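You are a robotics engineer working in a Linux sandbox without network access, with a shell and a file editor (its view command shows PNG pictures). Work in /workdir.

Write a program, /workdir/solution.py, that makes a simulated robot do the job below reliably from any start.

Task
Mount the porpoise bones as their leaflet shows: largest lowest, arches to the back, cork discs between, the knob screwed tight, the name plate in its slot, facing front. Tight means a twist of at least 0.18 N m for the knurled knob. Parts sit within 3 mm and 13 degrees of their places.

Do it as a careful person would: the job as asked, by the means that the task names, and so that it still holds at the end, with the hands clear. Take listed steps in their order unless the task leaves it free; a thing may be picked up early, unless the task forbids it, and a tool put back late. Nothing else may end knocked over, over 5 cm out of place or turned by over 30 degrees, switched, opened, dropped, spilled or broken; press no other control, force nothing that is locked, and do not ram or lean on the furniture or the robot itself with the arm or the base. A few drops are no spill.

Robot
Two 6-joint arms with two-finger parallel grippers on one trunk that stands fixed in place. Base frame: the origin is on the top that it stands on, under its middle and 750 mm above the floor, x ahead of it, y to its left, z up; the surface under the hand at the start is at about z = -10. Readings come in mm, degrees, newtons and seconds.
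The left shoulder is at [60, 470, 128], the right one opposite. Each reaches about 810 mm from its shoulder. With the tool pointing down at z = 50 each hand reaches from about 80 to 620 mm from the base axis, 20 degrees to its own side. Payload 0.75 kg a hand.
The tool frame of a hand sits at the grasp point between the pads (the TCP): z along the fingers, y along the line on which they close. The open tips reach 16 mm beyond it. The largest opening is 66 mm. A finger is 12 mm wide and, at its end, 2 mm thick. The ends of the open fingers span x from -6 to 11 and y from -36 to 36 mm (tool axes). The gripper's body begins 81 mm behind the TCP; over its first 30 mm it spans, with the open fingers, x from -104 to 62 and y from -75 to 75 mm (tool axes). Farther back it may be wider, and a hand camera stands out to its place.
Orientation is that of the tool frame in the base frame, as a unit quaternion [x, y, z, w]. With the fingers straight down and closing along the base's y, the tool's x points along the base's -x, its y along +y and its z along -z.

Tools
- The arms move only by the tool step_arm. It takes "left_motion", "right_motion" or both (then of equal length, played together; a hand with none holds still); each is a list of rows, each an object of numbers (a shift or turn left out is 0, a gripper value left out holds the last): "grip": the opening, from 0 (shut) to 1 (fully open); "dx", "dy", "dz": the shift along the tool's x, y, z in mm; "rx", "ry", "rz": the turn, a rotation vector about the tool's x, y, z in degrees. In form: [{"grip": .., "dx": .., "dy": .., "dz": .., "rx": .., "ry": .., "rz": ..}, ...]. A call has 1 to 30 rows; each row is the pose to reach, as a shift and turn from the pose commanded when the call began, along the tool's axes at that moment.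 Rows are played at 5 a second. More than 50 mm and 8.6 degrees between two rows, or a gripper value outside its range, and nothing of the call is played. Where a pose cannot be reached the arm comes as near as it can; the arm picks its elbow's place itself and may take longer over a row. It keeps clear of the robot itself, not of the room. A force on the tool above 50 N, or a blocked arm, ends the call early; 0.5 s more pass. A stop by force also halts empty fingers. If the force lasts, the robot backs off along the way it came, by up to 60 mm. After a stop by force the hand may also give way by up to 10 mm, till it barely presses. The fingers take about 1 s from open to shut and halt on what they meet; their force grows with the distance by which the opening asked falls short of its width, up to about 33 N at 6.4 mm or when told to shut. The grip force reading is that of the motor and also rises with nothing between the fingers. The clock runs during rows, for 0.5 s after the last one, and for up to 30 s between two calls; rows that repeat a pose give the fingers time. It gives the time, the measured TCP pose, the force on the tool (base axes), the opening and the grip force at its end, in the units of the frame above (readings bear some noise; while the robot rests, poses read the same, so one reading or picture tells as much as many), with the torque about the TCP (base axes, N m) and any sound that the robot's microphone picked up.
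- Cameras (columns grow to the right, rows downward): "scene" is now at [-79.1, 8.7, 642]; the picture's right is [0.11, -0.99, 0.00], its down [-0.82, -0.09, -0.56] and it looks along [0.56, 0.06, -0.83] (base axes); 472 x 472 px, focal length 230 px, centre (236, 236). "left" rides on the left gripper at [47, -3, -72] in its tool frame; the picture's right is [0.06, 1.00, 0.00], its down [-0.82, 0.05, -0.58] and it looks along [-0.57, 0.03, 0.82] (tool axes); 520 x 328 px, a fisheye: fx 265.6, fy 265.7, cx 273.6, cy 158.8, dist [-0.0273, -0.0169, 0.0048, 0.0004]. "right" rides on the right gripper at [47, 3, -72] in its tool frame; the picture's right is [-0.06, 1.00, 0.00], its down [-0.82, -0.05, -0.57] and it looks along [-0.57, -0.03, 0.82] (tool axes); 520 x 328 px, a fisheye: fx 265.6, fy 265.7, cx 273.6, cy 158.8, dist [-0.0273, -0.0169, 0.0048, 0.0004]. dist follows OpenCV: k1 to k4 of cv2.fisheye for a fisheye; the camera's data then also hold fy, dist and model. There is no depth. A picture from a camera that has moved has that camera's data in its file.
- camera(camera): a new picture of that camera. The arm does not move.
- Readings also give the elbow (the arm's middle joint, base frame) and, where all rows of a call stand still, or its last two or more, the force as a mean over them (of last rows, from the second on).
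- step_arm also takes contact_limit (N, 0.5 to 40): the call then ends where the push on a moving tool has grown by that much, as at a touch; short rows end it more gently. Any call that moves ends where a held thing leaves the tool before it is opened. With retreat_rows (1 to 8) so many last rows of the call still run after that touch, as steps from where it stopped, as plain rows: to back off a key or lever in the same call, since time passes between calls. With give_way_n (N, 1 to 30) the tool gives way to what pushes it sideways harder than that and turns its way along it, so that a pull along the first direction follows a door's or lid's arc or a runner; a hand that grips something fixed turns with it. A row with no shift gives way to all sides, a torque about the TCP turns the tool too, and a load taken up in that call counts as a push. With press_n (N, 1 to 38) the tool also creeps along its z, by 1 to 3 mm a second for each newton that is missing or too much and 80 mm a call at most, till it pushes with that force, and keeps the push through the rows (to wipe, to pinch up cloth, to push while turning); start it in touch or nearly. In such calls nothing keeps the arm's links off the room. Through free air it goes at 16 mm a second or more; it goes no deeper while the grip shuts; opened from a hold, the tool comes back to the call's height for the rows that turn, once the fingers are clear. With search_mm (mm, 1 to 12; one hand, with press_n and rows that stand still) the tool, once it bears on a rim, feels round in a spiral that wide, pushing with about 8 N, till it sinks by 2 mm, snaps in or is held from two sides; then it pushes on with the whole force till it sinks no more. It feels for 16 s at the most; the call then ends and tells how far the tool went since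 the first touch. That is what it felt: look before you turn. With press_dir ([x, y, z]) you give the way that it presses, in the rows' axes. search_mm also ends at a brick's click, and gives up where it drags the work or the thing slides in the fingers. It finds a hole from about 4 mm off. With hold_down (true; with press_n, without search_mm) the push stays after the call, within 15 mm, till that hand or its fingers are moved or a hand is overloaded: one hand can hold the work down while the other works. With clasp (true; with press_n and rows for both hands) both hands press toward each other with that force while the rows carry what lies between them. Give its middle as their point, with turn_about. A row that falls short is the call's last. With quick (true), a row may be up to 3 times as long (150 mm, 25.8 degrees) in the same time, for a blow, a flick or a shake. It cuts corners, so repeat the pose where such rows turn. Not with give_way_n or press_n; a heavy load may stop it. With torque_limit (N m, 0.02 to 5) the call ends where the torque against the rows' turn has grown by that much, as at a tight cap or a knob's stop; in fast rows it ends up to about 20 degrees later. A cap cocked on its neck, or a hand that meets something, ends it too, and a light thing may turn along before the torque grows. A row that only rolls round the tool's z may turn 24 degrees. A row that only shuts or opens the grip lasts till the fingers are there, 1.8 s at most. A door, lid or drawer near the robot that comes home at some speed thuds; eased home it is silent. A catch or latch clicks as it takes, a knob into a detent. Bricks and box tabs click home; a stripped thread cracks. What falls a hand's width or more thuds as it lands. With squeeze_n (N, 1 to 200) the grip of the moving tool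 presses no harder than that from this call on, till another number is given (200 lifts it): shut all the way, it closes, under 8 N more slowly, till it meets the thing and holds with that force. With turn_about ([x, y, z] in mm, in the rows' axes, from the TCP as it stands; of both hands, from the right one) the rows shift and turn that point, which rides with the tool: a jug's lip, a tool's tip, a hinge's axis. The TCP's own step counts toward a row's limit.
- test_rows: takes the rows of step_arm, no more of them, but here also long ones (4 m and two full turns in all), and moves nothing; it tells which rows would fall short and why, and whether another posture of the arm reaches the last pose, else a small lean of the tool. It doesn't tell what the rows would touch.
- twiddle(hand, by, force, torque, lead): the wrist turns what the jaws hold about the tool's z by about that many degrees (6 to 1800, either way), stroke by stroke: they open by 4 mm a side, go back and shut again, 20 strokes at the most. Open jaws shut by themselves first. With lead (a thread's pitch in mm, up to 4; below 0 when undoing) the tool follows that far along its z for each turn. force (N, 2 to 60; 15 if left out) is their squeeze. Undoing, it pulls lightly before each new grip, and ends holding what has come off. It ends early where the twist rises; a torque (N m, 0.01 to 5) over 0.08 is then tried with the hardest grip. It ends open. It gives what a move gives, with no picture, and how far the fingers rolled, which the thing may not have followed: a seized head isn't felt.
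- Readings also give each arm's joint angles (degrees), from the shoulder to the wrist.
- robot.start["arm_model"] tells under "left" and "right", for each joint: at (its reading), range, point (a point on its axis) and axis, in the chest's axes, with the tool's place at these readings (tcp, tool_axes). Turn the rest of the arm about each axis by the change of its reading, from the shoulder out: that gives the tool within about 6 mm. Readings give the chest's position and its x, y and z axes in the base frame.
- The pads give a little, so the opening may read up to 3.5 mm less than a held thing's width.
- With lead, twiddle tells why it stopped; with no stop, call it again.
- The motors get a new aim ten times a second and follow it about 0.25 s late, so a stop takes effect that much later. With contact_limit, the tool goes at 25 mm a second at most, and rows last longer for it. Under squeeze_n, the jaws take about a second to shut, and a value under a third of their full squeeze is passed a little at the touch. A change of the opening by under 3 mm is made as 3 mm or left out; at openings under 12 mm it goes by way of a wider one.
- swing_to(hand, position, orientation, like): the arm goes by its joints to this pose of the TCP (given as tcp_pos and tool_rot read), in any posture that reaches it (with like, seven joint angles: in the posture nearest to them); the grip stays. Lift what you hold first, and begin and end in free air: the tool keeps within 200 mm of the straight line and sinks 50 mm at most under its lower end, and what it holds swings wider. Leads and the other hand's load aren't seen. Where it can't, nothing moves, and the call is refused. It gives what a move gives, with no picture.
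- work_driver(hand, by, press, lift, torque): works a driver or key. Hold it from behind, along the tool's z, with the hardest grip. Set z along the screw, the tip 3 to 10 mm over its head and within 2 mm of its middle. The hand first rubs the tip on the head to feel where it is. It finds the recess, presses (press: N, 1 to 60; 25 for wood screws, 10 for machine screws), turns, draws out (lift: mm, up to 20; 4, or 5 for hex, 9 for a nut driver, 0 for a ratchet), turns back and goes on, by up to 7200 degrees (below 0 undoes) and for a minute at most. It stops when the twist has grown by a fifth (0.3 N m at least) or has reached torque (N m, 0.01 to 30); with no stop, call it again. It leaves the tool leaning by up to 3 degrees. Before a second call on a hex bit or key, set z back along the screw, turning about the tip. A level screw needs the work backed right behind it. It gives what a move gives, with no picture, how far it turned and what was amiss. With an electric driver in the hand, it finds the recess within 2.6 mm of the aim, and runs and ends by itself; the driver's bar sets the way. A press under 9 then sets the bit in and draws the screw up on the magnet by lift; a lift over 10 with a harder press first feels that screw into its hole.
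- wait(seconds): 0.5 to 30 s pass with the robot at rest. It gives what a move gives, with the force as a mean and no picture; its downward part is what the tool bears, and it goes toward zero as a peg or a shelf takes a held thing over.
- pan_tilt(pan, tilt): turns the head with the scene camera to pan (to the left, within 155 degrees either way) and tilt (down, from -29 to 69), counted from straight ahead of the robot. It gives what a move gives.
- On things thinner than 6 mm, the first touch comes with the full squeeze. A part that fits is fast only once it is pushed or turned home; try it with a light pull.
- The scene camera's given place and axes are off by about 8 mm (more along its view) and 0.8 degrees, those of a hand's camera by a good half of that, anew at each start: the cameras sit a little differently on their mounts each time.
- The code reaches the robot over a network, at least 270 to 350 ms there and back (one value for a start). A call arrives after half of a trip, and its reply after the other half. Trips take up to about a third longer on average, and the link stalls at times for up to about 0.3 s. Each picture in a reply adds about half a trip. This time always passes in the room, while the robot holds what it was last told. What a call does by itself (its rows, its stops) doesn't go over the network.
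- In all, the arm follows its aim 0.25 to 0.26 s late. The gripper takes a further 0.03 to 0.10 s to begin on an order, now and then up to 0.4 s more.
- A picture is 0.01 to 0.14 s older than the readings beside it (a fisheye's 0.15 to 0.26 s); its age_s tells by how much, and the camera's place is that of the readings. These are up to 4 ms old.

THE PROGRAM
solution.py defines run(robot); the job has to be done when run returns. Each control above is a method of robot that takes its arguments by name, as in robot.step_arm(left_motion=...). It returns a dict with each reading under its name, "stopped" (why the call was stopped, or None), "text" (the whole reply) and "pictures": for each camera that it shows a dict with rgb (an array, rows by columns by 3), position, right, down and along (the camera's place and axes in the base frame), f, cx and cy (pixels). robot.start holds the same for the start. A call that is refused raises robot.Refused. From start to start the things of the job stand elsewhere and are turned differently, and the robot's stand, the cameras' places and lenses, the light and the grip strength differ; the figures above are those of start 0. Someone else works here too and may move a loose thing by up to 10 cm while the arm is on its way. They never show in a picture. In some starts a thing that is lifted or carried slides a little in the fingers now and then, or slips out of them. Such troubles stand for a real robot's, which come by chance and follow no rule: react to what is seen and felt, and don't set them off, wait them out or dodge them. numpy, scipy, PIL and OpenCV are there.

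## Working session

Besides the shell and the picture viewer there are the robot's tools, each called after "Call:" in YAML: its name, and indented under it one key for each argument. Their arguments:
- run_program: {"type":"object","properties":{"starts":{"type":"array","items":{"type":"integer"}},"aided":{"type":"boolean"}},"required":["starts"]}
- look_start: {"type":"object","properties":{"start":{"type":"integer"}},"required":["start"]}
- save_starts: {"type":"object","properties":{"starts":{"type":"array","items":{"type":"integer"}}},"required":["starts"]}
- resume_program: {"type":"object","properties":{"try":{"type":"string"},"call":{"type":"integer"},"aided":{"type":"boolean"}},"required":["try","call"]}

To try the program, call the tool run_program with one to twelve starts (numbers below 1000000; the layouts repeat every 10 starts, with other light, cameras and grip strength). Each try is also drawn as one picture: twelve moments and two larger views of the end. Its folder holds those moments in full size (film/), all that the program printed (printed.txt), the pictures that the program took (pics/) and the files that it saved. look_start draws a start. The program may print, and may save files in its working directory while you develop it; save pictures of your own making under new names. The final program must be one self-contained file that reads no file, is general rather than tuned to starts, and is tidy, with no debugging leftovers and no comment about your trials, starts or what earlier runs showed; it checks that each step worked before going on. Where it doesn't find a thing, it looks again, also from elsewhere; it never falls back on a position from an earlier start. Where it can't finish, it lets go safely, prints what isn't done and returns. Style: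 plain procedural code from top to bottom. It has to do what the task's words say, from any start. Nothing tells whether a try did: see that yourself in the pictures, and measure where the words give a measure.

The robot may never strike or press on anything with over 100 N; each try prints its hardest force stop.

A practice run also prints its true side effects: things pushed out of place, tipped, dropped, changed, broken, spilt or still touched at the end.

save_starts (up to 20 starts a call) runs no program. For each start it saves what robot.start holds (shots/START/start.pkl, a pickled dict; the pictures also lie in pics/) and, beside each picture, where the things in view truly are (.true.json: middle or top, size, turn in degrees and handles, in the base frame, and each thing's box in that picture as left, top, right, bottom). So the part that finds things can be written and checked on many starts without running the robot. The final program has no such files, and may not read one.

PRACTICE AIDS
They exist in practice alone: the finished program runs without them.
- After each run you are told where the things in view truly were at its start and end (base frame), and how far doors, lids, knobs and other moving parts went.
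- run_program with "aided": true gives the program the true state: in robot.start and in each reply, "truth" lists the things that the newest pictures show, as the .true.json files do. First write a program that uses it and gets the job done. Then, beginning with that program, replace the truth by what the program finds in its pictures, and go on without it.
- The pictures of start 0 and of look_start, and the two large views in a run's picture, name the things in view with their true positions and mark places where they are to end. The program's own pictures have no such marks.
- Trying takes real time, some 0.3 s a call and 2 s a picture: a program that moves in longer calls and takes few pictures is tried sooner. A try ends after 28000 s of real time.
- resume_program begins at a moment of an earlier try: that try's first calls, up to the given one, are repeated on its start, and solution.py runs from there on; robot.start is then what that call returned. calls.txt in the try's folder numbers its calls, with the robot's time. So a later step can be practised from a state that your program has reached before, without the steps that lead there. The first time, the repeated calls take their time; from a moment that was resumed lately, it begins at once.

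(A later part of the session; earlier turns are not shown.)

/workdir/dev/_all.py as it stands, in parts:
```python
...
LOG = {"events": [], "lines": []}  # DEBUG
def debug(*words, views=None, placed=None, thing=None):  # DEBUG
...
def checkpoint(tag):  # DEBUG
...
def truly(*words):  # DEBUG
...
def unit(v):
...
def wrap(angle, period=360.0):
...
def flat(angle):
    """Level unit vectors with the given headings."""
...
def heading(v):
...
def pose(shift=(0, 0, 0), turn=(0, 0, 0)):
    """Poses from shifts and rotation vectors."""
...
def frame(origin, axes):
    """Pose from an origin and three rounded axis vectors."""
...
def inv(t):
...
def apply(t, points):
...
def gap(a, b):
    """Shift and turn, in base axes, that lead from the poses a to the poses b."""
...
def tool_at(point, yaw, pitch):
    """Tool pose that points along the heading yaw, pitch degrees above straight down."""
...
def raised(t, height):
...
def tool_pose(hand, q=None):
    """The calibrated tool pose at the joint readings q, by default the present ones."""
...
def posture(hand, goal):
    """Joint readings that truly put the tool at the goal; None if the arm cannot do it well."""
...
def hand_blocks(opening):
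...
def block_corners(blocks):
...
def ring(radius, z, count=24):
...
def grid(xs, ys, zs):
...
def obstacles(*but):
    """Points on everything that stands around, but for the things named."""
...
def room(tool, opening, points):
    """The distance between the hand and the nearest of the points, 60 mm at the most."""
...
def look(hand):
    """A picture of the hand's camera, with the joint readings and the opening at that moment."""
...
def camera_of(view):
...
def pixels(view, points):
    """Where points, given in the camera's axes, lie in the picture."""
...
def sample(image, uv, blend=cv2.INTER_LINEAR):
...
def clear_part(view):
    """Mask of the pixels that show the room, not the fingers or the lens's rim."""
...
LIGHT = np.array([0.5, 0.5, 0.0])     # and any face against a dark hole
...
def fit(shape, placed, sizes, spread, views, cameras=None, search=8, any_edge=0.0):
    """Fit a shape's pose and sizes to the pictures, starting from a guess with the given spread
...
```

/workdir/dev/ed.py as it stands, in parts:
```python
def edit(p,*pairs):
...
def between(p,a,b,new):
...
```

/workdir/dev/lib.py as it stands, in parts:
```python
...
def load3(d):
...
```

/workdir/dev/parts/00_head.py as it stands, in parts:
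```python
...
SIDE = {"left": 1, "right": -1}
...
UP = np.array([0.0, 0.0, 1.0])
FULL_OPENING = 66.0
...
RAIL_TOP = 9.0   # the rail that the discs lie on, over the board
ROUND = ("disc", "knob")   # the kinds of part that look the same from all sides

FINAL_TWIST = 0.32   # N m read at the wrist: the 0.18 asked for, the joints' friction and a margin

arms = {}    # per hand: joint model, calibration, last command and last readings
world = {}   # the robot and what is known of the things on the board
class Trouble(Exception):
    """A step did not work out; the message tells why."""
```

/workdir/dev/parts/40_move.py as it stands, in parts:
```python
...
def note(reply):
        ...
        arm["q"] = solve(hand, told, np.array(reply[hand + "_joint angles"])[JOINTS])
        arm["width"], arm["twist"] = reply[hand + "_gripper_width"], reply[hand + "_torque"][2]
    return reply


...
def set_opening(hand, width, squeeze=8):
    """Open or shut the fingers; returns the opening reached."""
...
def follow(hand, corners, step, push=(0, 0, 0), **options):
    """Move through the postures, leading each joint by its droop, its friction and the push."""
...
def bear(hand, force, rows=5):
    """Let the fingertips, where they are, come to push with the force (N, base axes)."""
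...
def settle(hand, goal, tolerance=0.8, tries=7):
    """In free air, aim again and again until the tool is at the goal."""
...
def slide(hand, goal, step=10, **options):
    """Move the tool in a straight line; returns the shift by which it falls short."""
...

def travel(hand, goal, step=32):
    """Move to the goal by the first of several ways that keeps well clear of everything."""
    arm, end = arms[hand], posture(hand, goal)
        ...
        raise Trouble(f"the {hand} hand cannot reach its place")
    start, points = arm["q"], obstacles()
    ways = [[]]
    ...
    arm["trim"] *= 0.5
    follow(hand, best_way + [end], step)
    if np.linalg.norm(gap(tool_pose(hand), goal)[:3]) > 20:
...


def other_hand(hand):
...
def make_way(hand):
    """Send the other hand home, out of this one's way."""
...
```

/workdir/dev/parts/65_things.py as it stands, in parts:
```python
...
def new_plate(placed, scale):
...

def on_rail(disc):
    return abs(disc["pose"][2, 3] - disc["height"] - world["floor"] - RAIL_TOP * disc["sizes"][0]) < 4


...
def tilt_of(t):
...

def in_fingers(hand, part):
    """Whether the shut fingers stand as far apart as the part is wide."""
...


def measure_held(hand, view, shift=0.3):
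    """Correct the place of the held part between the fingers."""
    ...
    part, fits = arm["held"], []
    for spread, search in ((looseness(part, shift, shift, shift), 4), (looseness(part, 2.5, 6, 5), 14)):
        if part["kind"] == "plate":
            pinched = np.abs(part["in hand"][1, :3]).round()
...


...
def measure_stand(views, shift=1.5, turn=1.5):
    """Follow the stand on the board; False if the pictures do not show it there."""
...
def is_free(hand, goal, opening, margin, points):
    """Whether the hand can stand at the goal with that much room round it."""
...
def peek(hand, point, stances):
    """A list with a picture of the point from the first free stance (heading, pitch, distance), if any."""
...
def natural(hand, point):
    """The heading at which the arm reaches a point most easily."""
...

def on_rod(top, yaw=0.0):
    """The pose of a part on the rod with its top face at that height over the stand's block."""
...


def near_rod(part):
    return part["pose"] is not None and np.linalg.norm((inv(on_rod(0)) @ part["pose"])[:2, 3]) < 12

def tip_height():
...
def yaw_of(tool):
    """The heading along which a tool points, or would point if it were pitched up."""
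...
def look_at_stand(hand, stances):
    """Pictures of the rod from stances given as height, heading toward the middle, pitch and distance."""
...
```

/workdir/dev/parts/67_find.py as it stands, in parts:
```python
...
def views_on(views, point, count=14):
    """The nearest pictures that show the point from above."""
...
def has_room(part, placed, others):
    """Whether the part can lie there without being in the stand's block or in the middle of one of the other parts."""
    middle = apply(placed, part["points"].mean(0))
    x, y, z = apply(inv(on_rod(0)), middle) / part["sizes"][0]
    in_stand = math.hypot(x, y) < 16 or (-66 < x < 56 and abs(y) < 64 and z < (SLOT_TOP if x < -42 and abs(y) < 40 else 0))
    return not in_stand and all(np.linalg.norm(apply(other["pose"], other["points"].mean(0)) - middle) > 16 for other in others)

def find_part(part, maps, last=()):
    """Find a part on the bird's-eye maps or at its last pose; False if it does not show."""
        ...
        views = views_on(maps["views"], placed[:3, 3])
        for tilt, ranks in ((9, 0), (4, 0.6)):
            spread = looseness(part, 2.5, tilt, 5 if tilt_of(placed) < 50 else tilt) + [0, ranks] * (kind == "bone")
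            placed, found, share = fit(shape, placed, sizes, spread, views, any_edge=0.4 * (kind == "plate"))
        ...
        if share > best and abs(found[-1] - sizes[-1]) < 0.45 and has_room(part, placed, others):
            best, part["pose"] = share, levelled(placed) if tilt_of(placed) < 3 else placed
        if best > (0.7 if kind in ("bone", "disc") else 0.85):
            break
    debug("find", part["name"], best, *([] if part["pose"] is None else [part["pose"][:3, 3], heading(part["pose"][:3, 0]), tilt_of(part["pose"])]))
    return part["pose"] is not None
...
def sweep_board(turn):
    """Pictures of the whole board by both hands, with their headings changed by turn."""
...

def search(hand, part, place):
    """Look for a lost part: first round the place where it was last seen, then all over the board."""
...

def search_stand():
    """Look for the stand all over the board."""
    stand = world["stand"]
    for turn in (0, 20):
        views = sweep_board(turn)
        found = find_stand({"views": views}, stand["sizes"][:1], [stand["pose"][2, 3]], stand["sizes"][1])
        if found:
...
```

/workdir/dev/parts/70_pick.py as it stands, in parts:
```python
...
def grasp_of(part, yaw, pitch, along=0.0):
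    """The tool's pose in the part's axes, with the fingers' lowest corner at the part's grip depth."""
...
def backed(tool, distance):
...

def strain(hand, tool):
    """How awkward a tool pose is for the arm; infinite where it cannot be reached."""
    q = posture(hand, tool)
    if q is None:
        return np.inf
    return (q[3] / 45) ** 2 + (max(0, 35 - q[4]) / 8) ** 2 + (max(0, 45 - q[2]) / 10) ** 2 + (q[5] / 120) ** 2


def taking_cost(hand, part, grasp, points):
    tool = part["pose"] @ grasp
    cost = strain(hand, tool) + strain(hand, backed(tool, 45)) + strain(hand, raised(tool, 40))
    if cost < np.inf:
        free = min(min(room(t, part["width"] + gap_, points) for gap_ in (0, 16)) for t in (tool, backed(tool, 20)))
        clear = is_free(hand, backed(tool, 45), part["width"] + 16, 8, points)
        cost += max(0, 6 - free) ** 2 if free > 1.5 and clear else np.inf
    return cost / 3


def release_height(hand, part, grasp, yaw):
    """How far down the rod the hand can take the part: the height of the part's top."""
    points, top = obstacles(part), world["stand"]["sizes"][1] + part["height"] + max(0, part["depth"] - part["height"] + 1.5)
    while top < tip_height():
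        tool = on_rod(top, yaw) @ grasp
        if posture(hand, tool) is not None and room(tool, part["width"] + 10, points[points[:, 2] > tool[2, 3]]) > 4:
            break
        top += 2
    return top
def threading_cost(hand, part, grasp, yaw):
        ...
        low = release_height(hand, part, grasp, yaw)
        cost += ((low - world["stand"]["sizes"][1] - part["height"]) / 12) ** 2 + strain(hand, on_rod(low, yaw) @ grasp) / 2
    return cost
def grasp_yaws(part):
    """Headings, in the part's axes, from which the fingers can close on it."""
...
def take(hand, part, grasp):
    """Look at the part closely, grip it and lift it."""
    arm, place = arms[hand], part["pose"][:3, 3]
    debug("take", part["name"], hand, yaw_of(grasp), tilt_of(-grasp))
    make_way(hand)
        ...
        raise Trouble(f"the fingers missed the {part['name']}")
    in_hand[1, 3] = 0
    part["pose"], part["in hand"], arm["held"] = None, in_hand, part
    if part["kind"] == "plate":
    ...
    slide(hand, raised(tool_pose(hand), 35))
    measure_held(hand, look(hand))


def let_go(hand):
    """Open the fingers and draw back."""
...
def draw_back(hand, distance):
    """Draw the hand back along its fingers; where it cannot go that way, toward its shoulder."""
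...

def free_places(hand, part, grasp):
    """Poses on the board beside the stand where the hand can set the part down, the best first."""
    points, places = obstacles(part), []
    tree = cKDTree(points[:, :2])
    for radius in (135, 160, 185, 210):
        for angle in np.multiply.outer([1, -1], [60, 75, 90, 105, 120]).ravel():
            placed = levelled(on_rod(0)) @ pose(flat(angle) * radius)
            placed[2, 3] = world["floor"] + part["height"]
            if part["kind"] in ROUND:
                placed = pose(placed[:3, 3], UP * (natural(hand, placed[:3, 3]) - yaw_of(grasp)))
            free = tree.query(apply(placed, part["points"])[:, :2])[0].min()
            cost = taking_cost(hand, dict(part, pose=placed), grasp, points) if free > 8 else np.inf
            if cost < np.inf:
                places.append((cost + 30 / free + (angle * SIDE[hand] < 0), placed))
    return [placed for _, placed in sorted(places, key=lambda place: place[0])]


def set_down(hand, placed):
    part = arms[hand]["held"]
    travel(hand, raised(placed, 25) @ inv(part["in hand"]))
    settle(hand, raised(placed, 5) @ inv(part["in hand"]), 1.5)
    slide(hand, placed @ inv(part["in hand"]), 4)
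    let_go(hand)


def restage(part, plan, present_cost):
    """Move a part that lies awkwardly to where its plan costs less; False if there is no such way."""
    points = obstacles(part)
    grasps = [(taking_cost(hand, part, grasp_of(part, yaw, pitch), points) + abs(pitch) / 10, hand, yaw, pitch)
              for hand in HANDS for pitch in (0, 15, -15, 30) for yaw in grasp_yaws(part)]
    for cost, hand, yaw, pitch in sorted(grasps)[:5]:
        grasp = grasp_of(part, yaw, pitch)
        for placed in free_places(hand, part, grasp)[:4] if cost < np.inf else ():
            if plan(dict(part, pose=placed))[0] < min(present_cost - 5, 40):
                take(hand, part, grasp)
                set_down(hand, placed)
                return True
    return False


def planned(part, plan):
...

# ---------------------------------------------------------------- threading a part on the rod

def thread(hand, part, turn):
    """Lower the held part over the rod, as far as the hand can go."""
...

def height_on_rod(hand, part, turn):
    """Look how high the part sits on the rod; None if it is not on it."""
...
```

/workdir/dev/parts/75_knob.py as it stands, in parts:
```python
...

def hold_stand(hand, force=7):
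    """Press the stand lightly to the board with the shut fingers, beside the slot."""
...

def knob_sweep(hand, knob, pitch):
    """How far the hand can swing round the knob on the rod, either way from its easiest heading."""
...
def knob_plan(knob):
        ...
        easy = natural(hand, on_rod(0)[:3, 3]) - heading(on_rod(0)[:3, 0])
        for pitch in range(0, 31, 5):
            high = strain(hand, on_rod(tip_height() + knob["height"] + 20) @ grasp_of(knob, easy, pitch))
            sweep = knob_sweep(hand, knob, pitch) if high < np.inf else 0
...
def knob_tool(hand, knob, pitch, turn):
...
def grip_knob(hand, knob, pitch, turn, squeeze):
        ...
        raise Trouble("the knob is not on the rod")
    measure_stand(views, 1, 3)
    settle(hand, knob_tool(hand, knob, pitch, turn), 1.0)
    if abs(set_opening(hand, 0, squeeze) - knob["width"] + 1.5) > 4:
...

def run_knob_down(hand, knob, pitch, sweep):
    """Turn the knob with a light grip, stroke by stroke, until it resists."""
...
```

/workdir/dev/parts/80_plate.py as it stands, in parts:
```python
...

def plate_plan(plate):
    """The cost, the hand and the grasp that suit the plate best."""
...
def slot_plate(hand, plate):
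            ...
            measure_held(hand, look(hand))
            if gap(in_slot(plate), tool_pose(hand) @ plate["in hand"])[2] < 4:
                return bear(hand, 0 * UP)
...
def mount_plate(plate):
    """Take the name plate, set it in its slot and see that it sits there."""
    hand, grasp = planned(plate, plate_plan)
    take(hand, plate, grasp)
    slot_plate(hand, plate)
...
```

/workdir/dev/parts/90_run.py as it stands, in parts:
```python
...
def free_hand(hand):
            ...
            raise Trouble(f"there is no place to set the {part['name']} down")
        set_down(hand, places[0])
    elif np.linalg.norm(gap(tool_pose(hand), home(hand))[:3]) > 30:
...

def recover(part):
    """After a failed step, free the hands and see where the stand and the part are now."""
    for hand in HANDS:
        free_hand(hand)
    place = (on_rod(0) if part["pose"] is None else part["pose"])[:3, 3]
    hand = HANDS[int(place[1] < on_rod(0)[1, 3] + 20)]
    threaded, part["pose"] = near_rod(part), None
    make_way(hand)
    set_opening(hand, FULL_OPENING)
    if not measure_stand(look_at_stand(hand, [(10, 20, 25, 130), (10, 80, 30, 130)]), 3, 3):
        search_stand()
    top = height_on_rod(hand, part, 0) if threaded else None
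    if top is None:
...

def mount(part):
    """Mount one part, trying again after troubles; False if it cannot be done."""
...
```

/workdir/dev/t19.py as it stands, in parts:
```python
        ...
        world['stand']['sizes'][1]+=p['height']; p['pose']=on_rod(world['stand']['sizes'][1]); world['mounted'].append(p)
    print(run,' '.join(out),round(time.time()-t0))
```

View /workdir/v/m1.png

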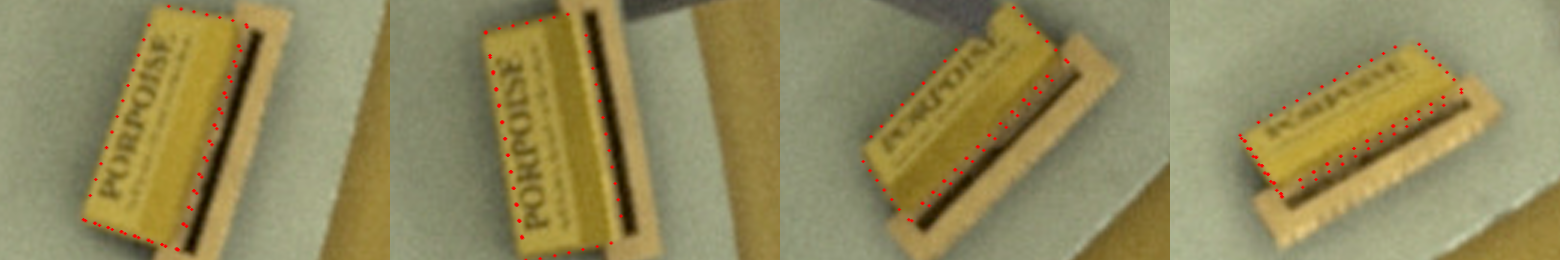

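```bash
cd /workdir && python - <<'EOF'
import sys; sys.path.insert(0,'dev')
from ed import *
between('65_things.py','def on_rail(','def in_fingers(','''def up_of(t):
    """The direction, along one of the pose's own axes, that points most nearly up."""
    return np.sign(t[2, :3]) * (np.arange(3) == np.abs(t[2, :3]).argmax())


def lean_of(t):
    return math.degrees(math.acos(min(1.0, t[2, :3] @ up_of(t))))


def righting(up):
    """The least turn that makes a direction point up."""
    return pose(turn=Rotation.align_vectors([UP], [up])[0].as_rotvec(degrees=True))


def levelled(t):
    return pose(t[:3, 3]) @ righting(t[:3, :3] @ up_of(t)) @ pose(-t[:3, 3]) @ t


def rests_level(part, placed):
    """Whether the pose leans by no more than the pictures can tell for such a part."""
    return lean_of(placed) < {"bone": 2.6, "plate": 5}.get(part["kind"], 9)


def at_rest(part, up):
    """The part's pose on the board, over the base's origin, with its direction up pointing upward."""
    return raised(righting(up), world["floor"] - (part["points"] @ up).min())


def middle_of(part):
    return apply(part["pose"], part["points"].mean(0))


def on_rail(disc):
    height = disc["pose"][2, 3] - disc["height"] - world["floor"]
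    return abs(height - RAIL_TOP * disc["sizes"][0]) < 4 and rests_level(disc, disc["pose"])


def looseness(part, placed, shift, lean, turn):
    """The spread for a fit from the pose placed; a round part shows no turn about its axis."""
    turns = np.where(up_of(placed), turn, lean) * [1, 1, part["kind"] not in ROUND]
    return [shift] * 3 + turns.tolist()


def measure(part, views, shift, lean, turn, any_edge=0.0):
    """Correct a resting part's pose from the pictures; False if they do not show it there."""
    shape, sizes, placed = part["shape"], part["sizes"], part["pose"]
    any_edge = 0.4 if part["kind"] == "plate" else any_edge
    placed, _, share = fit(shape, placed, sizes, looseness(part, placed, shift, lean, turn), views,
                           search=int(np.clip(4 * shift, 4, 14)), any_edge=any_edge)
    if lean and rests_level(part, placed):
        placed, _, share = fit(shape, levelled(placed), sizes, looseness(part, placed, 0.7, 0, 1), views,
                               search=4, any_edge=any_edge)
    debug("measure", part["name"], len(views), gap(part["pose"], placed), share, views=views, placed=placed, thing=part)
    if share > 0.52:
        part["pose"] = placed
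    return share > 0.52


''')
edit('65_things.py',('''    for spread, search in ((looseness(part, shift, shift, shift), 4), (looseness(part, 2.5, 6, 5), 14)):
''','''    for *slack, search in ((shift, shift, shift, 4), (2.5, 6, 5, 14)):
        spread = looseness(part, pose(), *slack)
'''),
('''np.linalg.norm((inv(on_rod(0)) @ part["pose"])[:2, 3]) < 12''','''np.linalg.norm((inv(on_rod(0)) @ part["pose"])[:2, 3]) < 10'''))
edit('67_find.py',('''looseness(part, 2.5, tilt, 5 if tilt_of(placed) < 50 else tilt)''','''looseness(part, placed, 2.5, lean, 5)'''),("for tilt, ranks in","for lean, ranks in"),
 ('levelled(placed) if tilt_of(placed) < 3 else placed','levelled(placed) if rests_level(part, placed) else placed'),('tilt_of(part["pose"])]','up_of(part["pose"]), lean_of(part["pose"])]'),
 ('''    middle = apply(placed, part["points"].mean(0))
''','''    middle = middle_of(dict(part, pose=placed))
'''),('''apply(other["pose"], other["points"].mean(0)) - middle''','''middle_of(other) - middle'''),
 ('''    debug("find", part''','''    part["read"] = False
    debug("find", part'''))
between('67_find.py','def search(','def search_stand(','''def search(hand, part):
    """Look for a lost part: first round the place where it was last seen, then all over the board."""
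    views, last = [], [] if part["pose"] is None else [part["pose"]]
    set_opening(hand, FULL_OPENING)
    if last:
        place, part["pose"] = np.append(middle_of(part)[:2], world["floor"] + 10), None
        yaw = natural(hand, place)
        for ahead, aside, turn in ((0, 0, 0), (-50, 50, -40), (50, 50, -25), (70, 0, 0),
                                   (50, -50, 25), (-50, -50, 40), (-80, 0, 0)):
            views += peek(hand, place + ahead * flat(yaw) + aside * flat(yaw + 90),
                          [(yaw + turn, pitch, far) for far in (130, 170, 220, 260) for pitch in (-10, 0, 10, 20)])
    for turn in (None, 0, 20):
        if turn is not None:
            views = sweep_board(turn)
        LOG.setdefault("searches", []).append((part["name"], views))  # DEBUG
        if views and find_part(part, {"views": views}, last):
            return
    raise Trouble(f"the {part['name']} was not found")


''')
between('70_pick.py','def strain(','def release_height(','''def strain(hand, tool):
    """How awkward a tool pose is for the arm; infinite where it cannot be reached."""
    q = posture(hand, tool)
    if q is None:
        return np.inf
    spare = min(100 - abs(q[3]), np.abs(arms[hand]["range"] - q[:, None]).min())
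    terms = q[3] / 45, max(0, 35 - q[4]) / 8, max(0, 45 - q[2]) / 10, q[5] / 120, max(0, 14 - spare) / 2.5
    return sum(term ** 2 for term in terms)


def taking_cost(hand, part, grasp, points):
    """How hard it is for the hand to take the part so, among the points; infinite where it cannot."""
    tool, opening = part["pose"] @ grasp, part["width"] + 16
    bottom = apply(part["pose"], part["points"])[:, 2].min() - max(0, part["depth"] - part["height"])
    tips, body = (apply(tool, block_corners(blocks))[:, 2].min() for blocks in np.split(hand_blocks(opening), [1]))
    cost = strain(hand, tool) if tips > bottom - 0.8 and body > max(bottom, world["floor"]) + 5 else np.inf
    if cost < np.inf:
        cost += strain(hand, backed(tool, 45)) + strain(hand, raised(tool, 40))
        above = points[points[:, 2] > bottom + 1]
        free = min(room(t, width, above) for width in (part["width"], opening) for t in (tool, backed(tool, 20)))
        clear = is_free(hand, backed(tool, 45), opening, 8, points)
        cost += max(0, 6 - free) ** 2 if free > 1.5 and clear else np.inf
    return cost / 3


''')
edit('70_pick.py',('''    arm, place = arms[hand], part["pose"][:3, 3]
    debug("take", part["name"], hand, yaw_of(grasp), tilt_of(-grasp))''','''    arm, place = arms[hand], middle_of(part)
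    debug("take", part["name"], hand, yaw_of(part["pose"] @ grasp), np.degrees(np.arcsin(-(part["pose"] @ grasp)[2, 0])))'''),
('''    in_hand[1, 3] = 0
''','''    in_hand[1, 3] -= apply(in_hand, grasp[:3, 3] if part["kind"] == "plate" else 0 * UP)[1]
'''))
between('70_pick.py','def free_places(','# ---------------------------------------------------------------- threading','''def free_places(hand, part, grasp):
    """Costs and poses on the board beside the stand where the hand can set the part down, the best first.
    Upright bones and the upright plate are best set down as they are to stand on the stand."""
    points, places, front = obstacles(part), [], heading(on_rod(0)[:3, 0])
    tree = cKDTree(points[:, :2])
    rest = raised(at_rest(part, part["up"]), max(0, part["depth"] - part["height"] + 0.4))
    aligned = part["kind"] not in ROUND and part["up"][2] > 0
    for radius in (135, 160, 185, 210):
        for angle in np.multiply.outer([1, -1], [60, 75, 90, 105, 120]).ravel():
            shift = (on_rod(0)[:3, 3] + flat(front + angle) * radius) * [1, 1, 0]
            for turn in range(-180, 180, 45):
                placed = pose(shift, UP * (front + turn)) @ rest
                free = tree.query(apply(placed, part["points"])[:, :2])[0].min()
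                cost = taking_cost(hand, dict(part, pose=placed), grasp, points) if free > 8 else np.inf
                if cost < np.inf:
                    places.append((cost + 30 / free + (angle * SIDE[hand] < 0) + aligned * abs(turn) / 5, placed))
    return sorted(places, key=lambda place: place[0])


def set_down(hand, placed):
    grasp = inv(arms[hand]["held"]["in hand"])
    travel(hand, raised(placed, 25) @ grasp)
    settle(hand, raised(placed, 5) @ grasp, 1.5)
    slide(hand, raised(placed, -1.5) @ grasp, 3)
    let_go(hand)


def restage(part, plan, present_cost):
    """Move a part that lies awkwardly to where its plan costs less; False if there is no such way."""
    points = obstacles(part)
    grasps = [(taking_cost(hand, part, grasp_of(part, yaw, pitch), points) + abs(pitch) / 10, hand, yaw, pitch)
              for hand in HANDS for pitch in (0, 15, -15, 30) for yaw in grasp_yaws(part)]
    for cost, hand, yaw, pitch in sorted(grasps)[:5]:
        grasp = grasp_of(part, yaw, pitch)
        for _, placed in free_places(hand, part, grasp)[:6] if cost < np.inf else ():
            if plan(dict(part, pose=placed))[0] < min(present_cost - 5, 25):
                take(hand, part, grasp)
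                set_down(hand, placed)
                return True
    return False


def tipping_grasps(part):
    """Grasps from over an edge by which a fallen part can be tipped a quarter turn toward upright,
    each with the part's direction that is up after it."""
    up, size = up_of(part["pose"]), np.ptp(part["points"], axis=0)
    if part["kind"] == "plate" and not up[1]:
        sides = np.array([[0, 1, 0], [0, -1, 0]])
    else:
        sides = flat([0, 90, 180, 270]).round() if up[2] else [UP]
    pad = np.maximum(np.maximum(size / 2 - 12.5, 7.3 - size / 2), 0)
    grasps = []
    for side in sides:
        for closing in (np.cross(up, side), np.cross(side, up)):
            along = -unit(up + side)
            grasp = frame((up + side) * pad - UP * size / 2, [np.cross(closing, along), closing, along])
            grasps.append((grasp @ pose((-3, 0, -12)), side))
    return grasps


def tip_up(part):
    """Tip a fallen part a quarter turn toward upright; False if no hand can."""
    points, ways = obstacles(part), []
    for grasp, up in tipping_grasps(part):
        tipped = dict(part, up=up, width=np.ptp(part["points"] @ grasp[:3, 1]))
        for hand in HANDS:
            cost = taking_cost(hand, tipped, grasp, points)
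            for more, placed in free_places(hand, tipped, grasp)[:1] if cost < np.inf else ():
                ways.append((cost + more, hand, grasp, tipped, placed))
    debug("tip up", [(round(way[0]), way[1]) for way in ways])
    if ways:
        _, hand, grasp, tipped, placed = min(ways, key=lambda way: way[0])
        part.update(tipped)
        take(hand, part, grasp)
        set_down(hand, placed)
    return bool(ways)


def drag_clear(part):
    """Draw a part that no hand can grip out into the open, with the shut fingertips on its top."""
    points, body, up = obstacles(part), apply(part["pose"], part["points"]), up_of(part["pose"])
    tree, height = cKDTree(points[:, :2]), np.ptp(part["points"] @ up)
    way = max(40 * flat(np.arange(0, 360, 20)),
              key=lambda way: sum(tree.query((body + share * way)[:, :2])[0].min() for share in (0.3, 0.6, 1)))
    first = middle_of(part) + UP * height / 2
    last = np.append((first + way)[:2], world["floor"] + height)
    stances = [(strain(hand, tool_at(first, natural(hand, first) + turn, pitch)) + abs(pitch) / 10, hand, turn, pitch)
               for hand in HANDS for turn in (0, 45, -45, 90, -90) for pitch in (0, 15, -15, 30)]
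    for _, hand, turn, pitch in sorted(stances):
        start, end = (pose(top) @ grasp_of({"depth": 1}, natural(hand, first) + turn, pitch) for top in (first, last))
        if all(is_free(hand, raised(tool, more), 0, 3, points) for tool in (start, end) for more in (5, 30)):
            debug("drag", hand, first, way)
            make_way(hand)
            set_opening(hand, 0)
            travel(hand, raised(start, 25))
            settle(hand, raised(start, 8), 1.5)
            slide(hand, start, 3, push=-1.5 * UP)
            slide(hand, end, 4, push=-1.5 * UP)
            slide(hand, raised(end, 30))
            part["pose"] = pose(last - first) @ part["pose"]
            return search(hand, part)
    raise Trouble(f"no hand can get at the {part['name']}")


def planned(part, plan):
    """What the plan chooses for the part, once that stands upright where a hand can take it well."""
    for _ in range(6):
        if part["kind"] == "disc":
            part["depth"] = part["height"] + (2.5 if on_rail(part) else -0.3)
        if part["kind"] == "plate" and not part["read"] and not up_of(part["pose"])[0]:
            read_plate(part)
        if up_of(part["pose"])[2] < 1:
            if not tip_up(part):
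                drag_clear(part)
            continue
        cost, *choice = plan(part)
        debug("plan", part["name"], cost, choice[0], choice[2:])
        if cost < 15 or not restage(part, plan, cost):
            if cost < 60:
                return choice
            drag_clear(part)
    raise Trouble(f"no hand can bring the {part['name']} to its place")


''')
between('70_pick.py','def height_on_rod(',None,'''def seat_of(part):
    """The height of the part's top when it lies on the parts mounted so far."""
    return world["stand"]["sizes"][1] + part["height"]


def shows_on_rod(hand, part):
    """Look whether the part is on the rod at its seat; the knob may stand higher."""
    loose = part["kind"] == "knob"
    part["pose"], yaw = on_rod(seat_of(part) + 3 * loose), yaw_of(tool_pose(hand))
    views = [look(hand)] + peek(hand, on_rod(0.6 * seat_of(part))[:3, 3], [
        (yaw + more, pitch, far) for far in (110, 140, 170) for pitch in (30, 40) for more in (0, 15, -15)])
    measure_stand(views)
    seat = on_rod(seat_of(part) + 3 * loose)
    spread = [0.5, 0.5, 3 if loose else 1.2, 0, 0, 3 * (part["kind"] == "bone")]
    placed, _, share = fit(part["shape"], seat, part["sizes"], spread, views, search=8 if loose else 5,
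                           any_edge=0.4 * loose)
    debug("seat", gap(seat, placed), share, views=views, placed=placed, thing=part)
    part["pose"] = placed if loose else seat
    return share > (0.4 if part["kind"] == "bone" else 0.52) and (loose or abs(gap(seat, placed)[2]) < 2.7)


def stroke_down(hand, part):
    """Run the fingertips down both sides of the rod, to bring down a part that hangs on it."""
    scale, points = part["sizes"][0], obstacles(part)
    opening, top = 13 * scale + 3, max(tip_height() - 6, seat_of(part) + 12)
    for turn, pitch in [(turn, pitch) for pitch in (48, 54, 42) for turn in (90, 60, 30)]:
        tools = [on_rod(height) @ tool_at(0 * UP, -SIDE[hand] * turn, pitch) @ pose((-8.5, 0, -16))
                 for height in np.linspace(top, seat_of(part) + 1, 8)]
        if all(is_free(hand, tool, opening, 2, points) for tool in [backed(tools[0], 30)] + tools):
            travel(hand, backed(tools[0], 30))
            set_opening(hand, opening)
            settle(hand, backed(tools[0], 20))
            for tool in tools:
                short = slide(hand, tool, 7)
                debug("  stroke down", short)
                if short[2] < -7:
                    break
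            slide(hand, raised(tool_pose(hand), 3))
            draw_back(hand, 35)
            set_opening(hand, FULL_OPENING)
            return


def seat_on_rod(hand, part):
    """See that the part lies at its seat, with a stroke down the rod if it does not; False if that is no help."""
    if shows_on_rod(hand, part):
        return True
    if part["kind"] != "knob":
        stroke_down(hand, part)
    return shows_on_rod(hand, part)


def mount_on_rod(part):
    """Thread a bone or a disc on the rod, unless it has been found to lie there already."""
    if not near_rod(part):
        hand, grasp, turn = planned(part, threading_plan)
        take(hand, part, grasp)
        thread(hand, part, turn)
        let_go(hand)
        if not seat_on_rod(hand, part):
            raise Trouble(f"the {part['name']} does not lie on the part below")
    world["stand"]["sizes"][1] = seat_of(part)
    world["mounted"].append(part)
''')
edit('70_pick.py',('''world["stand"]["sizes"][1] + part["height"] + max(0,''','''seat_of(part) + max(0,'''),('''(low - world["stand"]["sizes"][1] - part["height"])''','''(low - seat_of(part))'''))
# ---- knob
between('75_knob.py','def hold_stand(','def knob_sweep(','''def swept_by_knob_hand():
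    """Points under the room that the hand takes while it turns the knob."""
    rings = [ring(radius, z, 40) for radius, z in ((26, 0), (35, 15), (45, 30), (60, 55), (90, 55), (115, 70))]
    return apply(on_rod(tip_height()), np.vstack(rings))


def holding_plan(hand):
    """The cost and the pose in which the hand best holds the stand down, with its fingertips beside the slot."""
    stand, side, plans = world["stand"], SIDE[hand], [(np.inf, None)]
    points = np.vstack([obstacles(), swept_by_knob_hand()])
    points = points[points[:, 2] > stand["pose"][2, 3] + 2]
    for y, yaw, pitch in grid((38, 46), (50, 60, 70, 80, 90), (35, 40, 45, 50, 54)):
        spot = stand["sizes"][0] * np.array([-28, side * y, 0])
        tool = stand["pose"] @ tool_at(spot, -side * yaw, pitch) @ pose((-8.5, 0, -16))
        cost = strain(hand, raised(tool, -6))
        if cost < np.inf and all(is_free(hand, backed(tool, far), 0, 3, points) for far in (0, 25, 50)):
            plans.append((cost + max(0, 11 - room(tool, 0, points)) ** 2 / 4, tool))
            LOG["holds"] = LOG.get("holds", []) + [(plans[-1][0], hand, y, yaw, pitch, room(tool, 0, points))]  # DEBUG
    return min(plans, key=lambda plan: plan[0])


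def hold_stand(hand):
    """Press the stand lightly to the board with the shut fingers, so that it does not turn with the knob."""
    tool = holding_plan(hand)[1]
    if tool is None:
        raise Trouble(f"the {hand} hand has no room to hold the stand")
    set_opening(hand, 0)
    travel(hand, backed(raised(tool, 3), 50), swept_by_knob_hand())
    slide(hand, raised(tool, 3))
    settle(hand, raised(tool, 3), 1.5)
    slide(hand, raised(tool, -3), 3)
    slide(hand, raised(tool_pose(hand), -1), 0.3, push=-HOLDING_FORCE * UP)
    debug("hold", gap(tool, tool_pose(hand)), LOG["replies"][-1][2][hand + "_wrist_force"])


def free_stand(hand):
    bear(hand, 0 * UP)
    slide(hand, raised(tool_pose(hand), 4))
    draw_back(hand, 50)


''')
edit('75_knob.py',('''        for pitch in range(0, 31, 5):
            high = strain(''','''        holding = holding_plan(other_hand(hand))[0]
        for pitch in range(0, 31, 5):
            high = holding / 2 + strain('''))
between('75_knob.py','def run_knob_down(',None,'''def turn_knob(hand, knob, pitch, sweep):
    """Give the knob one stroke with a light grip; True if it resists."""
    grip_knob(hand, knob, pitch, sweep - 5, 13)
    try:
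        swing(hand, knob, pitch, 5 - sweep, 38, torque_limit=0.1)
        resists = arms[hand]["twist"] > 0.11
    except Trouble:
        resists = True
    debug(" stroke", gap(knob_tool(hand, knob, pitch, 5 - sweep), tool_pose(hand)), arms[hand]["twist"], truly("knob", "stand", "leaflet"))
    set_opening(hand, knob["width"] + 10)
    return resists


def tighten(hand, knob, pitch):
    """Turn the knob on in small steps with a firm grip, as long as it resists; True once it is tight."""
    grip_knob(hand, knob, pitch, 28, 200)
    twists = []
    for turn in range(25, -30, -3):
        swing(hand, knob, pitch, turn, 10)
        twists.append(arms[hand]["twist"])
        twist = sum(twists[-3:]) / 3
        look(hand); debug(" tight", turn, gap(knob_tool(hand, knob, pitch, turn), tool_pose(hand)), twists[-1], truly("knob", "stand"))  # DEBUG
        if twist > FINAL_TWIST or (len(twists) > 3 and twist < 0.09):
            break
    set_opening(hand, knob["width"] + 10)
    return twist > LEAST_TWIST


def mount_knob(knob):
    """Set the knob on the rod's stud, unless it is there already, and screw it tight while the stand is held."""
    if near_rod(knob):
        hand, pitch, sweep = knob["turned by"]
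        make_way(hand)
        set_opening(hand, knob["width"] + 16)
        travel(hand, raised(knob_tool(hand, knob, pitch, 0), 25))
        slide(hand, knob_tool(hand, knob, pitch, 0))
    else:
        hand, grasp, pitch, sweep = planned(knob, knob_plan)
        knob["turned by"] = hand, pitch, sweep
        take(hand, knob, grasp)
        set_knob_on(hand, knob, sweep)
    checkpoint("knob on")  # DEBUG
    hold_stand(other_hand(hand))
    for _ in range(2200 // (sweep - 5)):
        if turn_knob(hand, knob, pitch, sweep) and tighten(hand, knob, pitch):
            break
    else:
        raise Trouble("the knob does not get tight")
    checkpoint("knob tight"); globals().get("more_twist", lambda *a: 0)(hand, knob, pitch)  # DEBUG
    free_stand(other_hand(hand))
    draw_back(hand, 30)
    world["mounted"].append(knob)
''')
edit('75_knob.py',('''    measure_stand(views, 1, 3)
''',''))
edit('00_head.py',('''FINAL_TWIST = 0.32   # N m read at the wrist: the 0.18 asked for, the joints' friction and a margin''','''# The twist on the knob as read at the wrist, in N m: the least that counts (the 0.18 asked for, the
# joint's friction and a margin), and the one at which the hand stops turning.
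LEAST_TWIST, FINAL_TWIST = 0.26, 0.32
HOLDING_FORCE = 7   # N with which the other hand holds the stand down meanwhile'''))
edit('40_move.py',('''def travel(hand, goal, step=32):
    """Move to the goal by the first of several ways that keeps well clear of everything."""''','''def travel(hand, goal, *avoid):
    """Move to the goal by the first of several ways that keeps well clear of all things and of the points to avoid."""'''),
 ('start, points = arm["q"], obstacles()','start, points = arm["q"], np.vstack([obstacles(), *avoid])'),('follow(hand, best_way + [end], step)','follow(hand, best_way + [end], 32)'),
 ('''        arm["width"], arm["twist"] = reply[hand + "_gripper_width"], reply[hand + "_torque"][2]''','''        arm["width"], arm["twist"] = reply[hand + "_gripper_width"], -told[:3, 2] @ reply[hand + "_torque"]'''))
# ---- plate
edit('80_plate.py',('''def plate_plan(''','''def lettering(plate, placed, view):
    """How plainly the picture shows letters where the name would be, with the plate at that pose."""
    camera = camera_of(view)
    band = apply(placed, plate["sizes"][0] * grid([-2], np.arange(-26, 26, 0.5), [-5, -6.5, -8, -9.5]))
    uv = pixels(view, apply(inv(camera), band)).reshape(-1, 4, 2)
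    clear = ndimage.minimum_filter1d(sample(clear_part(view), uv, cv2.INTER_NEAREST), 15, axis=0) > 0
    if unit(band.mean(0) - camera[:3, 3]) @ placed[:3, 0] < 0.25 or clear.mean() < 0.3:
        return 0.0
    light = np.log(sample(view["rgb"], uv) @ LIGHT + 10)
    ripple = ndimage.gaussian_filter1d(light, 1.2, axis=0) - ndimage.gaussian_filter1d(light, 5, axis=0)
    return np.median(np.abs(ripple[clear]))


def read_plate(plate):
    """Tell the standing plate's front and top from where its name is: its outline is the same four ways round."""
    place, views = middle_of(plate), []
    hand = nearer_hand(place)
    make_way(hand)
    set_opening(hand, FULL_OPENING)
    ahead = natural(hand, place) + wrap(heading(plate["pose"][:3, 0]) - natural(hand, place), 180)
    middle = pose(-UP * plate["height"] / 2)
    flips = middle @ pose(turn=[(0, 0, 0), (180, 0, 0), (0, 180, 0), (0, 0, 180)]) @ inv(middle)
    for yaw in sorted((ahead, ahead + 180), key=lambda yaw: abs(wrap(yaw))):
        views += peek(hand, place, [(yaw + turn, pitch, far) for turn in (0, 20, -20, 40, -40)
                                    for pitch in (30, 20, 10) for far in (60, 80)])
        if not measure(plate, views, 3, 0, 5):
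            raise Trouble("the name plate is not where it was")
        scores = [max(lettering(plate, plate["pose"] @ flip, view) for view in views) for flip in flips]
        debug("read", 1000 * np.array(scores))
        if max(scores) > 0.02:
            break
    plate["pose"], plate["read"] = plate["pose"] @ flips[np.argmax(scores)], True


def plate_plan('''),
('''            measure_held(hand, look(hand))
            if gap(in_slot''','''            if gap(in_slot'''),
('''    hand, grasp = planned(plate, plate_plan)
''','''    check_stand(nearer_hand(middle_of(plate)))
    hand, grasp = planned(plate, plate_plan)
'''))
edit('65_things.py',('''def on_rod(top''','''def nearer_hand(point):
    """The hand on the point's side of the stand."""
    return HANDS[int(point[1] < on_rod(0)[1, 3] + 20)]


def on_rod(top'''))
between('67_find.py','def search_stand(','    for turn in (0, 20):\n        views = sweep_board(turn)\n        found','''def check_stand(hand):
    """See where the stand is now; if it has left its place, look for it all over the board."""
    stand = world["stand"]
    make_way(hand)
    set_opening(hand, FULL_OPENING)
    views = look_at_stand(hand, [(10, 20, 25, 130), (10, 80, 30, 130)])
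    if measure_stand(views, 3, 3) and measure_stand(views, 1, 1):
        return
''')
between('90_run.py','def recover(','def mount(','''def recover(part):
    """After a failed step, free the hands and see where the stand and the part are now."""
    for hand in HANDS:
        free_hand(hand)
    hand = nearer_hand((on_rod(0) if part["pose"] is None else part["pose"])[:3, 3])
    threaded = near_rod(part)
    check_stand(hand)
    if not (threaded and seat_on_rod(hand, part)):
        search(hand, part)


''')
edit('90_run.py',('set_down(hand, places[0])','set_down(hand, places[0][1])'))
EOF
dev/b.sh; python dev/names.py | grep -v "unused local"; cat > dev/t24.py <<'EOF'
from lib import *
for s in range(30,40):
    L=load3('runs/018_start%d'%s); out=[]
    for e in L['events']:
        l=L['lines'][e['line']]
        if 'measure name plate 2' in l:
            p=new_plate(e['placed'],e['sizes'][0]); m=pose(-UP*p['height']/2); F=m@pose(turn=[(0,0,0),(180,0,0),(0,180,0),(0,0,180)])@inv(m)
            out.append(str([round(1000*max(lettering(p,e['placed']@f,v) for v in e['views'])) for f in F]))
            if len(out)==1: out.append('survey'+str([round(1000*max(lettering(p,e['placed']@f,v) for v in views_on(L['survey'],middle_of(p)))) for f in F]))
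    print(s,*out)
EOF
python dev/t24.py; sed -i "s/print(run,' '.join(out),/print(run,' '.join(out),[(h,np.array(min(x[:1]+x[2:] for x in LOG['holds']+[(99,h)] if x[1]==h)).round().tolist()) for h in HANDS],LOG.pop('holds')[:0],/" dev/t19.py; python dev/t19.py 0 1 2 3 4 5 6 7 8 9
```

```text
unused ['restore']
30 [42, 14, 0, 0] survey[0, 0, 6, 5] [49, 14, 0, 0] [44, 13, 0, 0] [75, 10, 0, 0]
31 [57, 15, 0, 0] survey[0, 0, 7, 3] [97, 10, 0, 0]
32 [55, 15, 0, 0] survey[42, 16, 0, 0] [99, 13, 0, 0]
33 [73, 14, 0, 0] survey[22, 7, 9, 8]
34 [81, 20, 0, 0] survey[71, 27, 0, 0] [132, 16, 0, 0]
35 [40, 11, 0, 0] survey[0, 0, 7, 7] [42, 0, 0, 0] [71, 10, 0, 0]
36 [53, 13, 0, 0] survey[42, 9, 4, 2] [97, 9, 0, 0]
37 [36, 9, 0, 0] survey[0, 0, 12, 8] [11, 18, 0, 0]
38 [53, 10, 0, 0] survey[46, 19, 0, 0] [94, 9, 0, 0]
39 [46, 10, 0, 0] survey[47, 12, 11, 11] [68, 12, 0, 0]
017_start10 r3 l1 l2 l1 l2 r1 r2 r1 l1 r0 l1 l9[25, 90] r4 40 22 5.9 [('left', [9.0, 46.0, 90.0, 45.0, 8.0]), ('right', [6.0, 46.0, 90.0, 50.0, 11.0])] [] 5
009_start1 r4 l0 r2 l0 l2 l1 r3 r1 l0 r1 l2 r2[0, 90] r6 40 22 6.4 [('left', [9.0, 46.0, 50.0, 40.0, 8.0]), ('right', [10.0, 46.0, 50.0, 40.0, 8.0])] [] 5
017_start12 r2 l1 Rinf[311. 102.]>r0 l0 Rinf[311. 102.]>r0 r1 r2 l0 l1 l1 l2 r7[15, 70] r4 50 22 7.8 [('left', [4.0, 46.0, 90.0, 50.0, 10.0]), ('right', [4.0, 46.0, 80.0, 45.0, 10.0])] [] 5
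017_start3 r4 l0 r1 l0 l3 l0 r2 l1 r3 l1 r1 r2[0, 90] r9 40 22 4.9 [('left', [10.0, 46.0, 90.0, 45.0, 7.0]), ('right', [13.0, 46.0, 90.0, 45.0, 7.0])] [] 5
017_start14 r4 l1 l3 l1 r0 l0 r3 r1 r3 l1 r1 r1[5, 90] l3 40 22 7.8 [('left', [4.0, 46.0, 90.0, 50.0, 12.0]), ('right', [6.0, 46.0, 90.0, 45.0, 9.0])] [] 4
017_start25 r5 l1 r1 l0 l4 r1 r2 l1 l1 r1 l7 r1[0, 90] Rinf[ 233. -212.]>r4 40 22 7.1 [('left', [6.0, 46.0, 50.0, 40.0, 8.0]), ('right', [7.0, 46.0, 90.0, 45.0, 8.0])] [] 7
017_start6 r6 l2 l3 l1 r2 l1 r2 r1 r2 r1 r2 r1[0, 90] l3 40 22 8.3 [('left', [3.0, 46.0, 50.0, 35.0, 9.0]), ('right', [6.0, 46.0, 90.0, 45.0, 9.0])] [] 4
017_start7 r3 l0 l2 l0 l2 l1 r2 r1 r1 r1 l3 r3[0, 90] r8 40 22 5.3 [('left', [11.0, 46.0, 90.0, 45.0, 7.0]), ('right', [12.0, 46.0, 90.0, 45.0, 7.0])] [] 5
017_start18 r7 l2 r3 l2 r2 r1 r1 r1 r1 r1 Rinf[358. 112.]>r0 r1[0, 90] l3 40 22 9.3 [('left', [3.0, 46.0, 60.0, 35.0, 10.0]), ('right', [5.0, 46.0, 90.0, 45.0, 9.0])] [] 6
009_start29 r6 l2 l3 l0 r0 r1 r2 l0 r1 l1 l2 r2[10, 90] r2 40 22 8.9 [('left', [4.0, 46.0, 50.0, 35.0, 9.0]), ('right', [4.0, 46.0, 80.0, 40.0, 10.0])] [] 4
```

```bash
cd /workdir && wc -l dev/parts/* && cat dev/b.sh && cat dev/harness.py && ls runs | tail -15
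```

```text
   37 dev/parts/00_head.py
   27 dev/parts/05_debug.py
   69 dev/parts/10_geom.py
   89 dev/parts/20_kin.py
   82 dev/parts/30_clear.py
  195 dev/parts/40_move.py
   61 dev/parts/50_see.py
  116 dev/parts/55_fit.py
  120 dev/parts/57_shapes.py
   54 dev/parts/60_calib.py
  212 dev/parts/65_things.py
  255 dev/parts/67_find.py
  348 dev/parts/70_pick.py
  179 dev/parts/75_knob.py
  132 dev/parts/80_plate.py
   72 dev/parts/90_run.py
 2048 total
#!/bin/sh
# build the practice program: parts, optional experiment, harness
cd /workdir && cat dev/parts/*.py $1 dev/harness.py > solution.py && python -c "import ast;ast.parse(open('solution.py').read())"

class Counted:
    def __init__(self, robot):
        self.robot, self.start, self.Refused = robot, robot.start, robot.Refused
        LOG["replies"] = []
    def __getattr__(self, name):
        def call(**kw):
            LOG["calls"] = LOG.get("calls", 0) + 1
            reply = getattr(self.robot, name)(**kw)
            LOG["replies"].append((LOG["calls"], name, {k: v for k, v in reply.items() if k != "pictures"}))
            return reply
        return call

inner_run = run
def run(robot):
    import traceback
    try:
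        inner_run(Counted(robot))
    except Exception:
        print(traceback.format_exc()[-700:]); debug(traceback.format_exc())
    def pack(v, ext, *a):
        v.pop("smooth", None); v.pop("clear", None)
        if v["rgb"].ndim == 3: v["rgb"] = cv2.imencode(ext, v["rgb"], list(a))[1].ravel()
    for v in LOG.get("survey", []): pack(v, ".png")
    for e in LOG["events"] + [dict(views=v) for _, v in LOG.get("searches", [])]:
        for v in e["views"]: pack(v, ".jpg", cv2.IMWRITE_JPEG_QUALITY, 93, cv2.IMWRITE_JPEG_SAMPLING_FACTOR, cv2.IMWRITE_JPEG_SAMPLING_FACTOR_444)
    LOG["arms"] = {h: {k: v for k, v in arms[h].items() if k != "held"} for h in HANDS}
    open("log.txt", "w").write("\n".join(LOG["lines"]) + "\n")
    pickle.dump(LOG, open("log.pkl", "wb"))
017_start18
017_start25
017_start3
017_start6
017_start7
018_start30
018_start31
018_start32
018_start33
018_start34
018_start35
018_start36
018_start37
018_start38
018_start39
```

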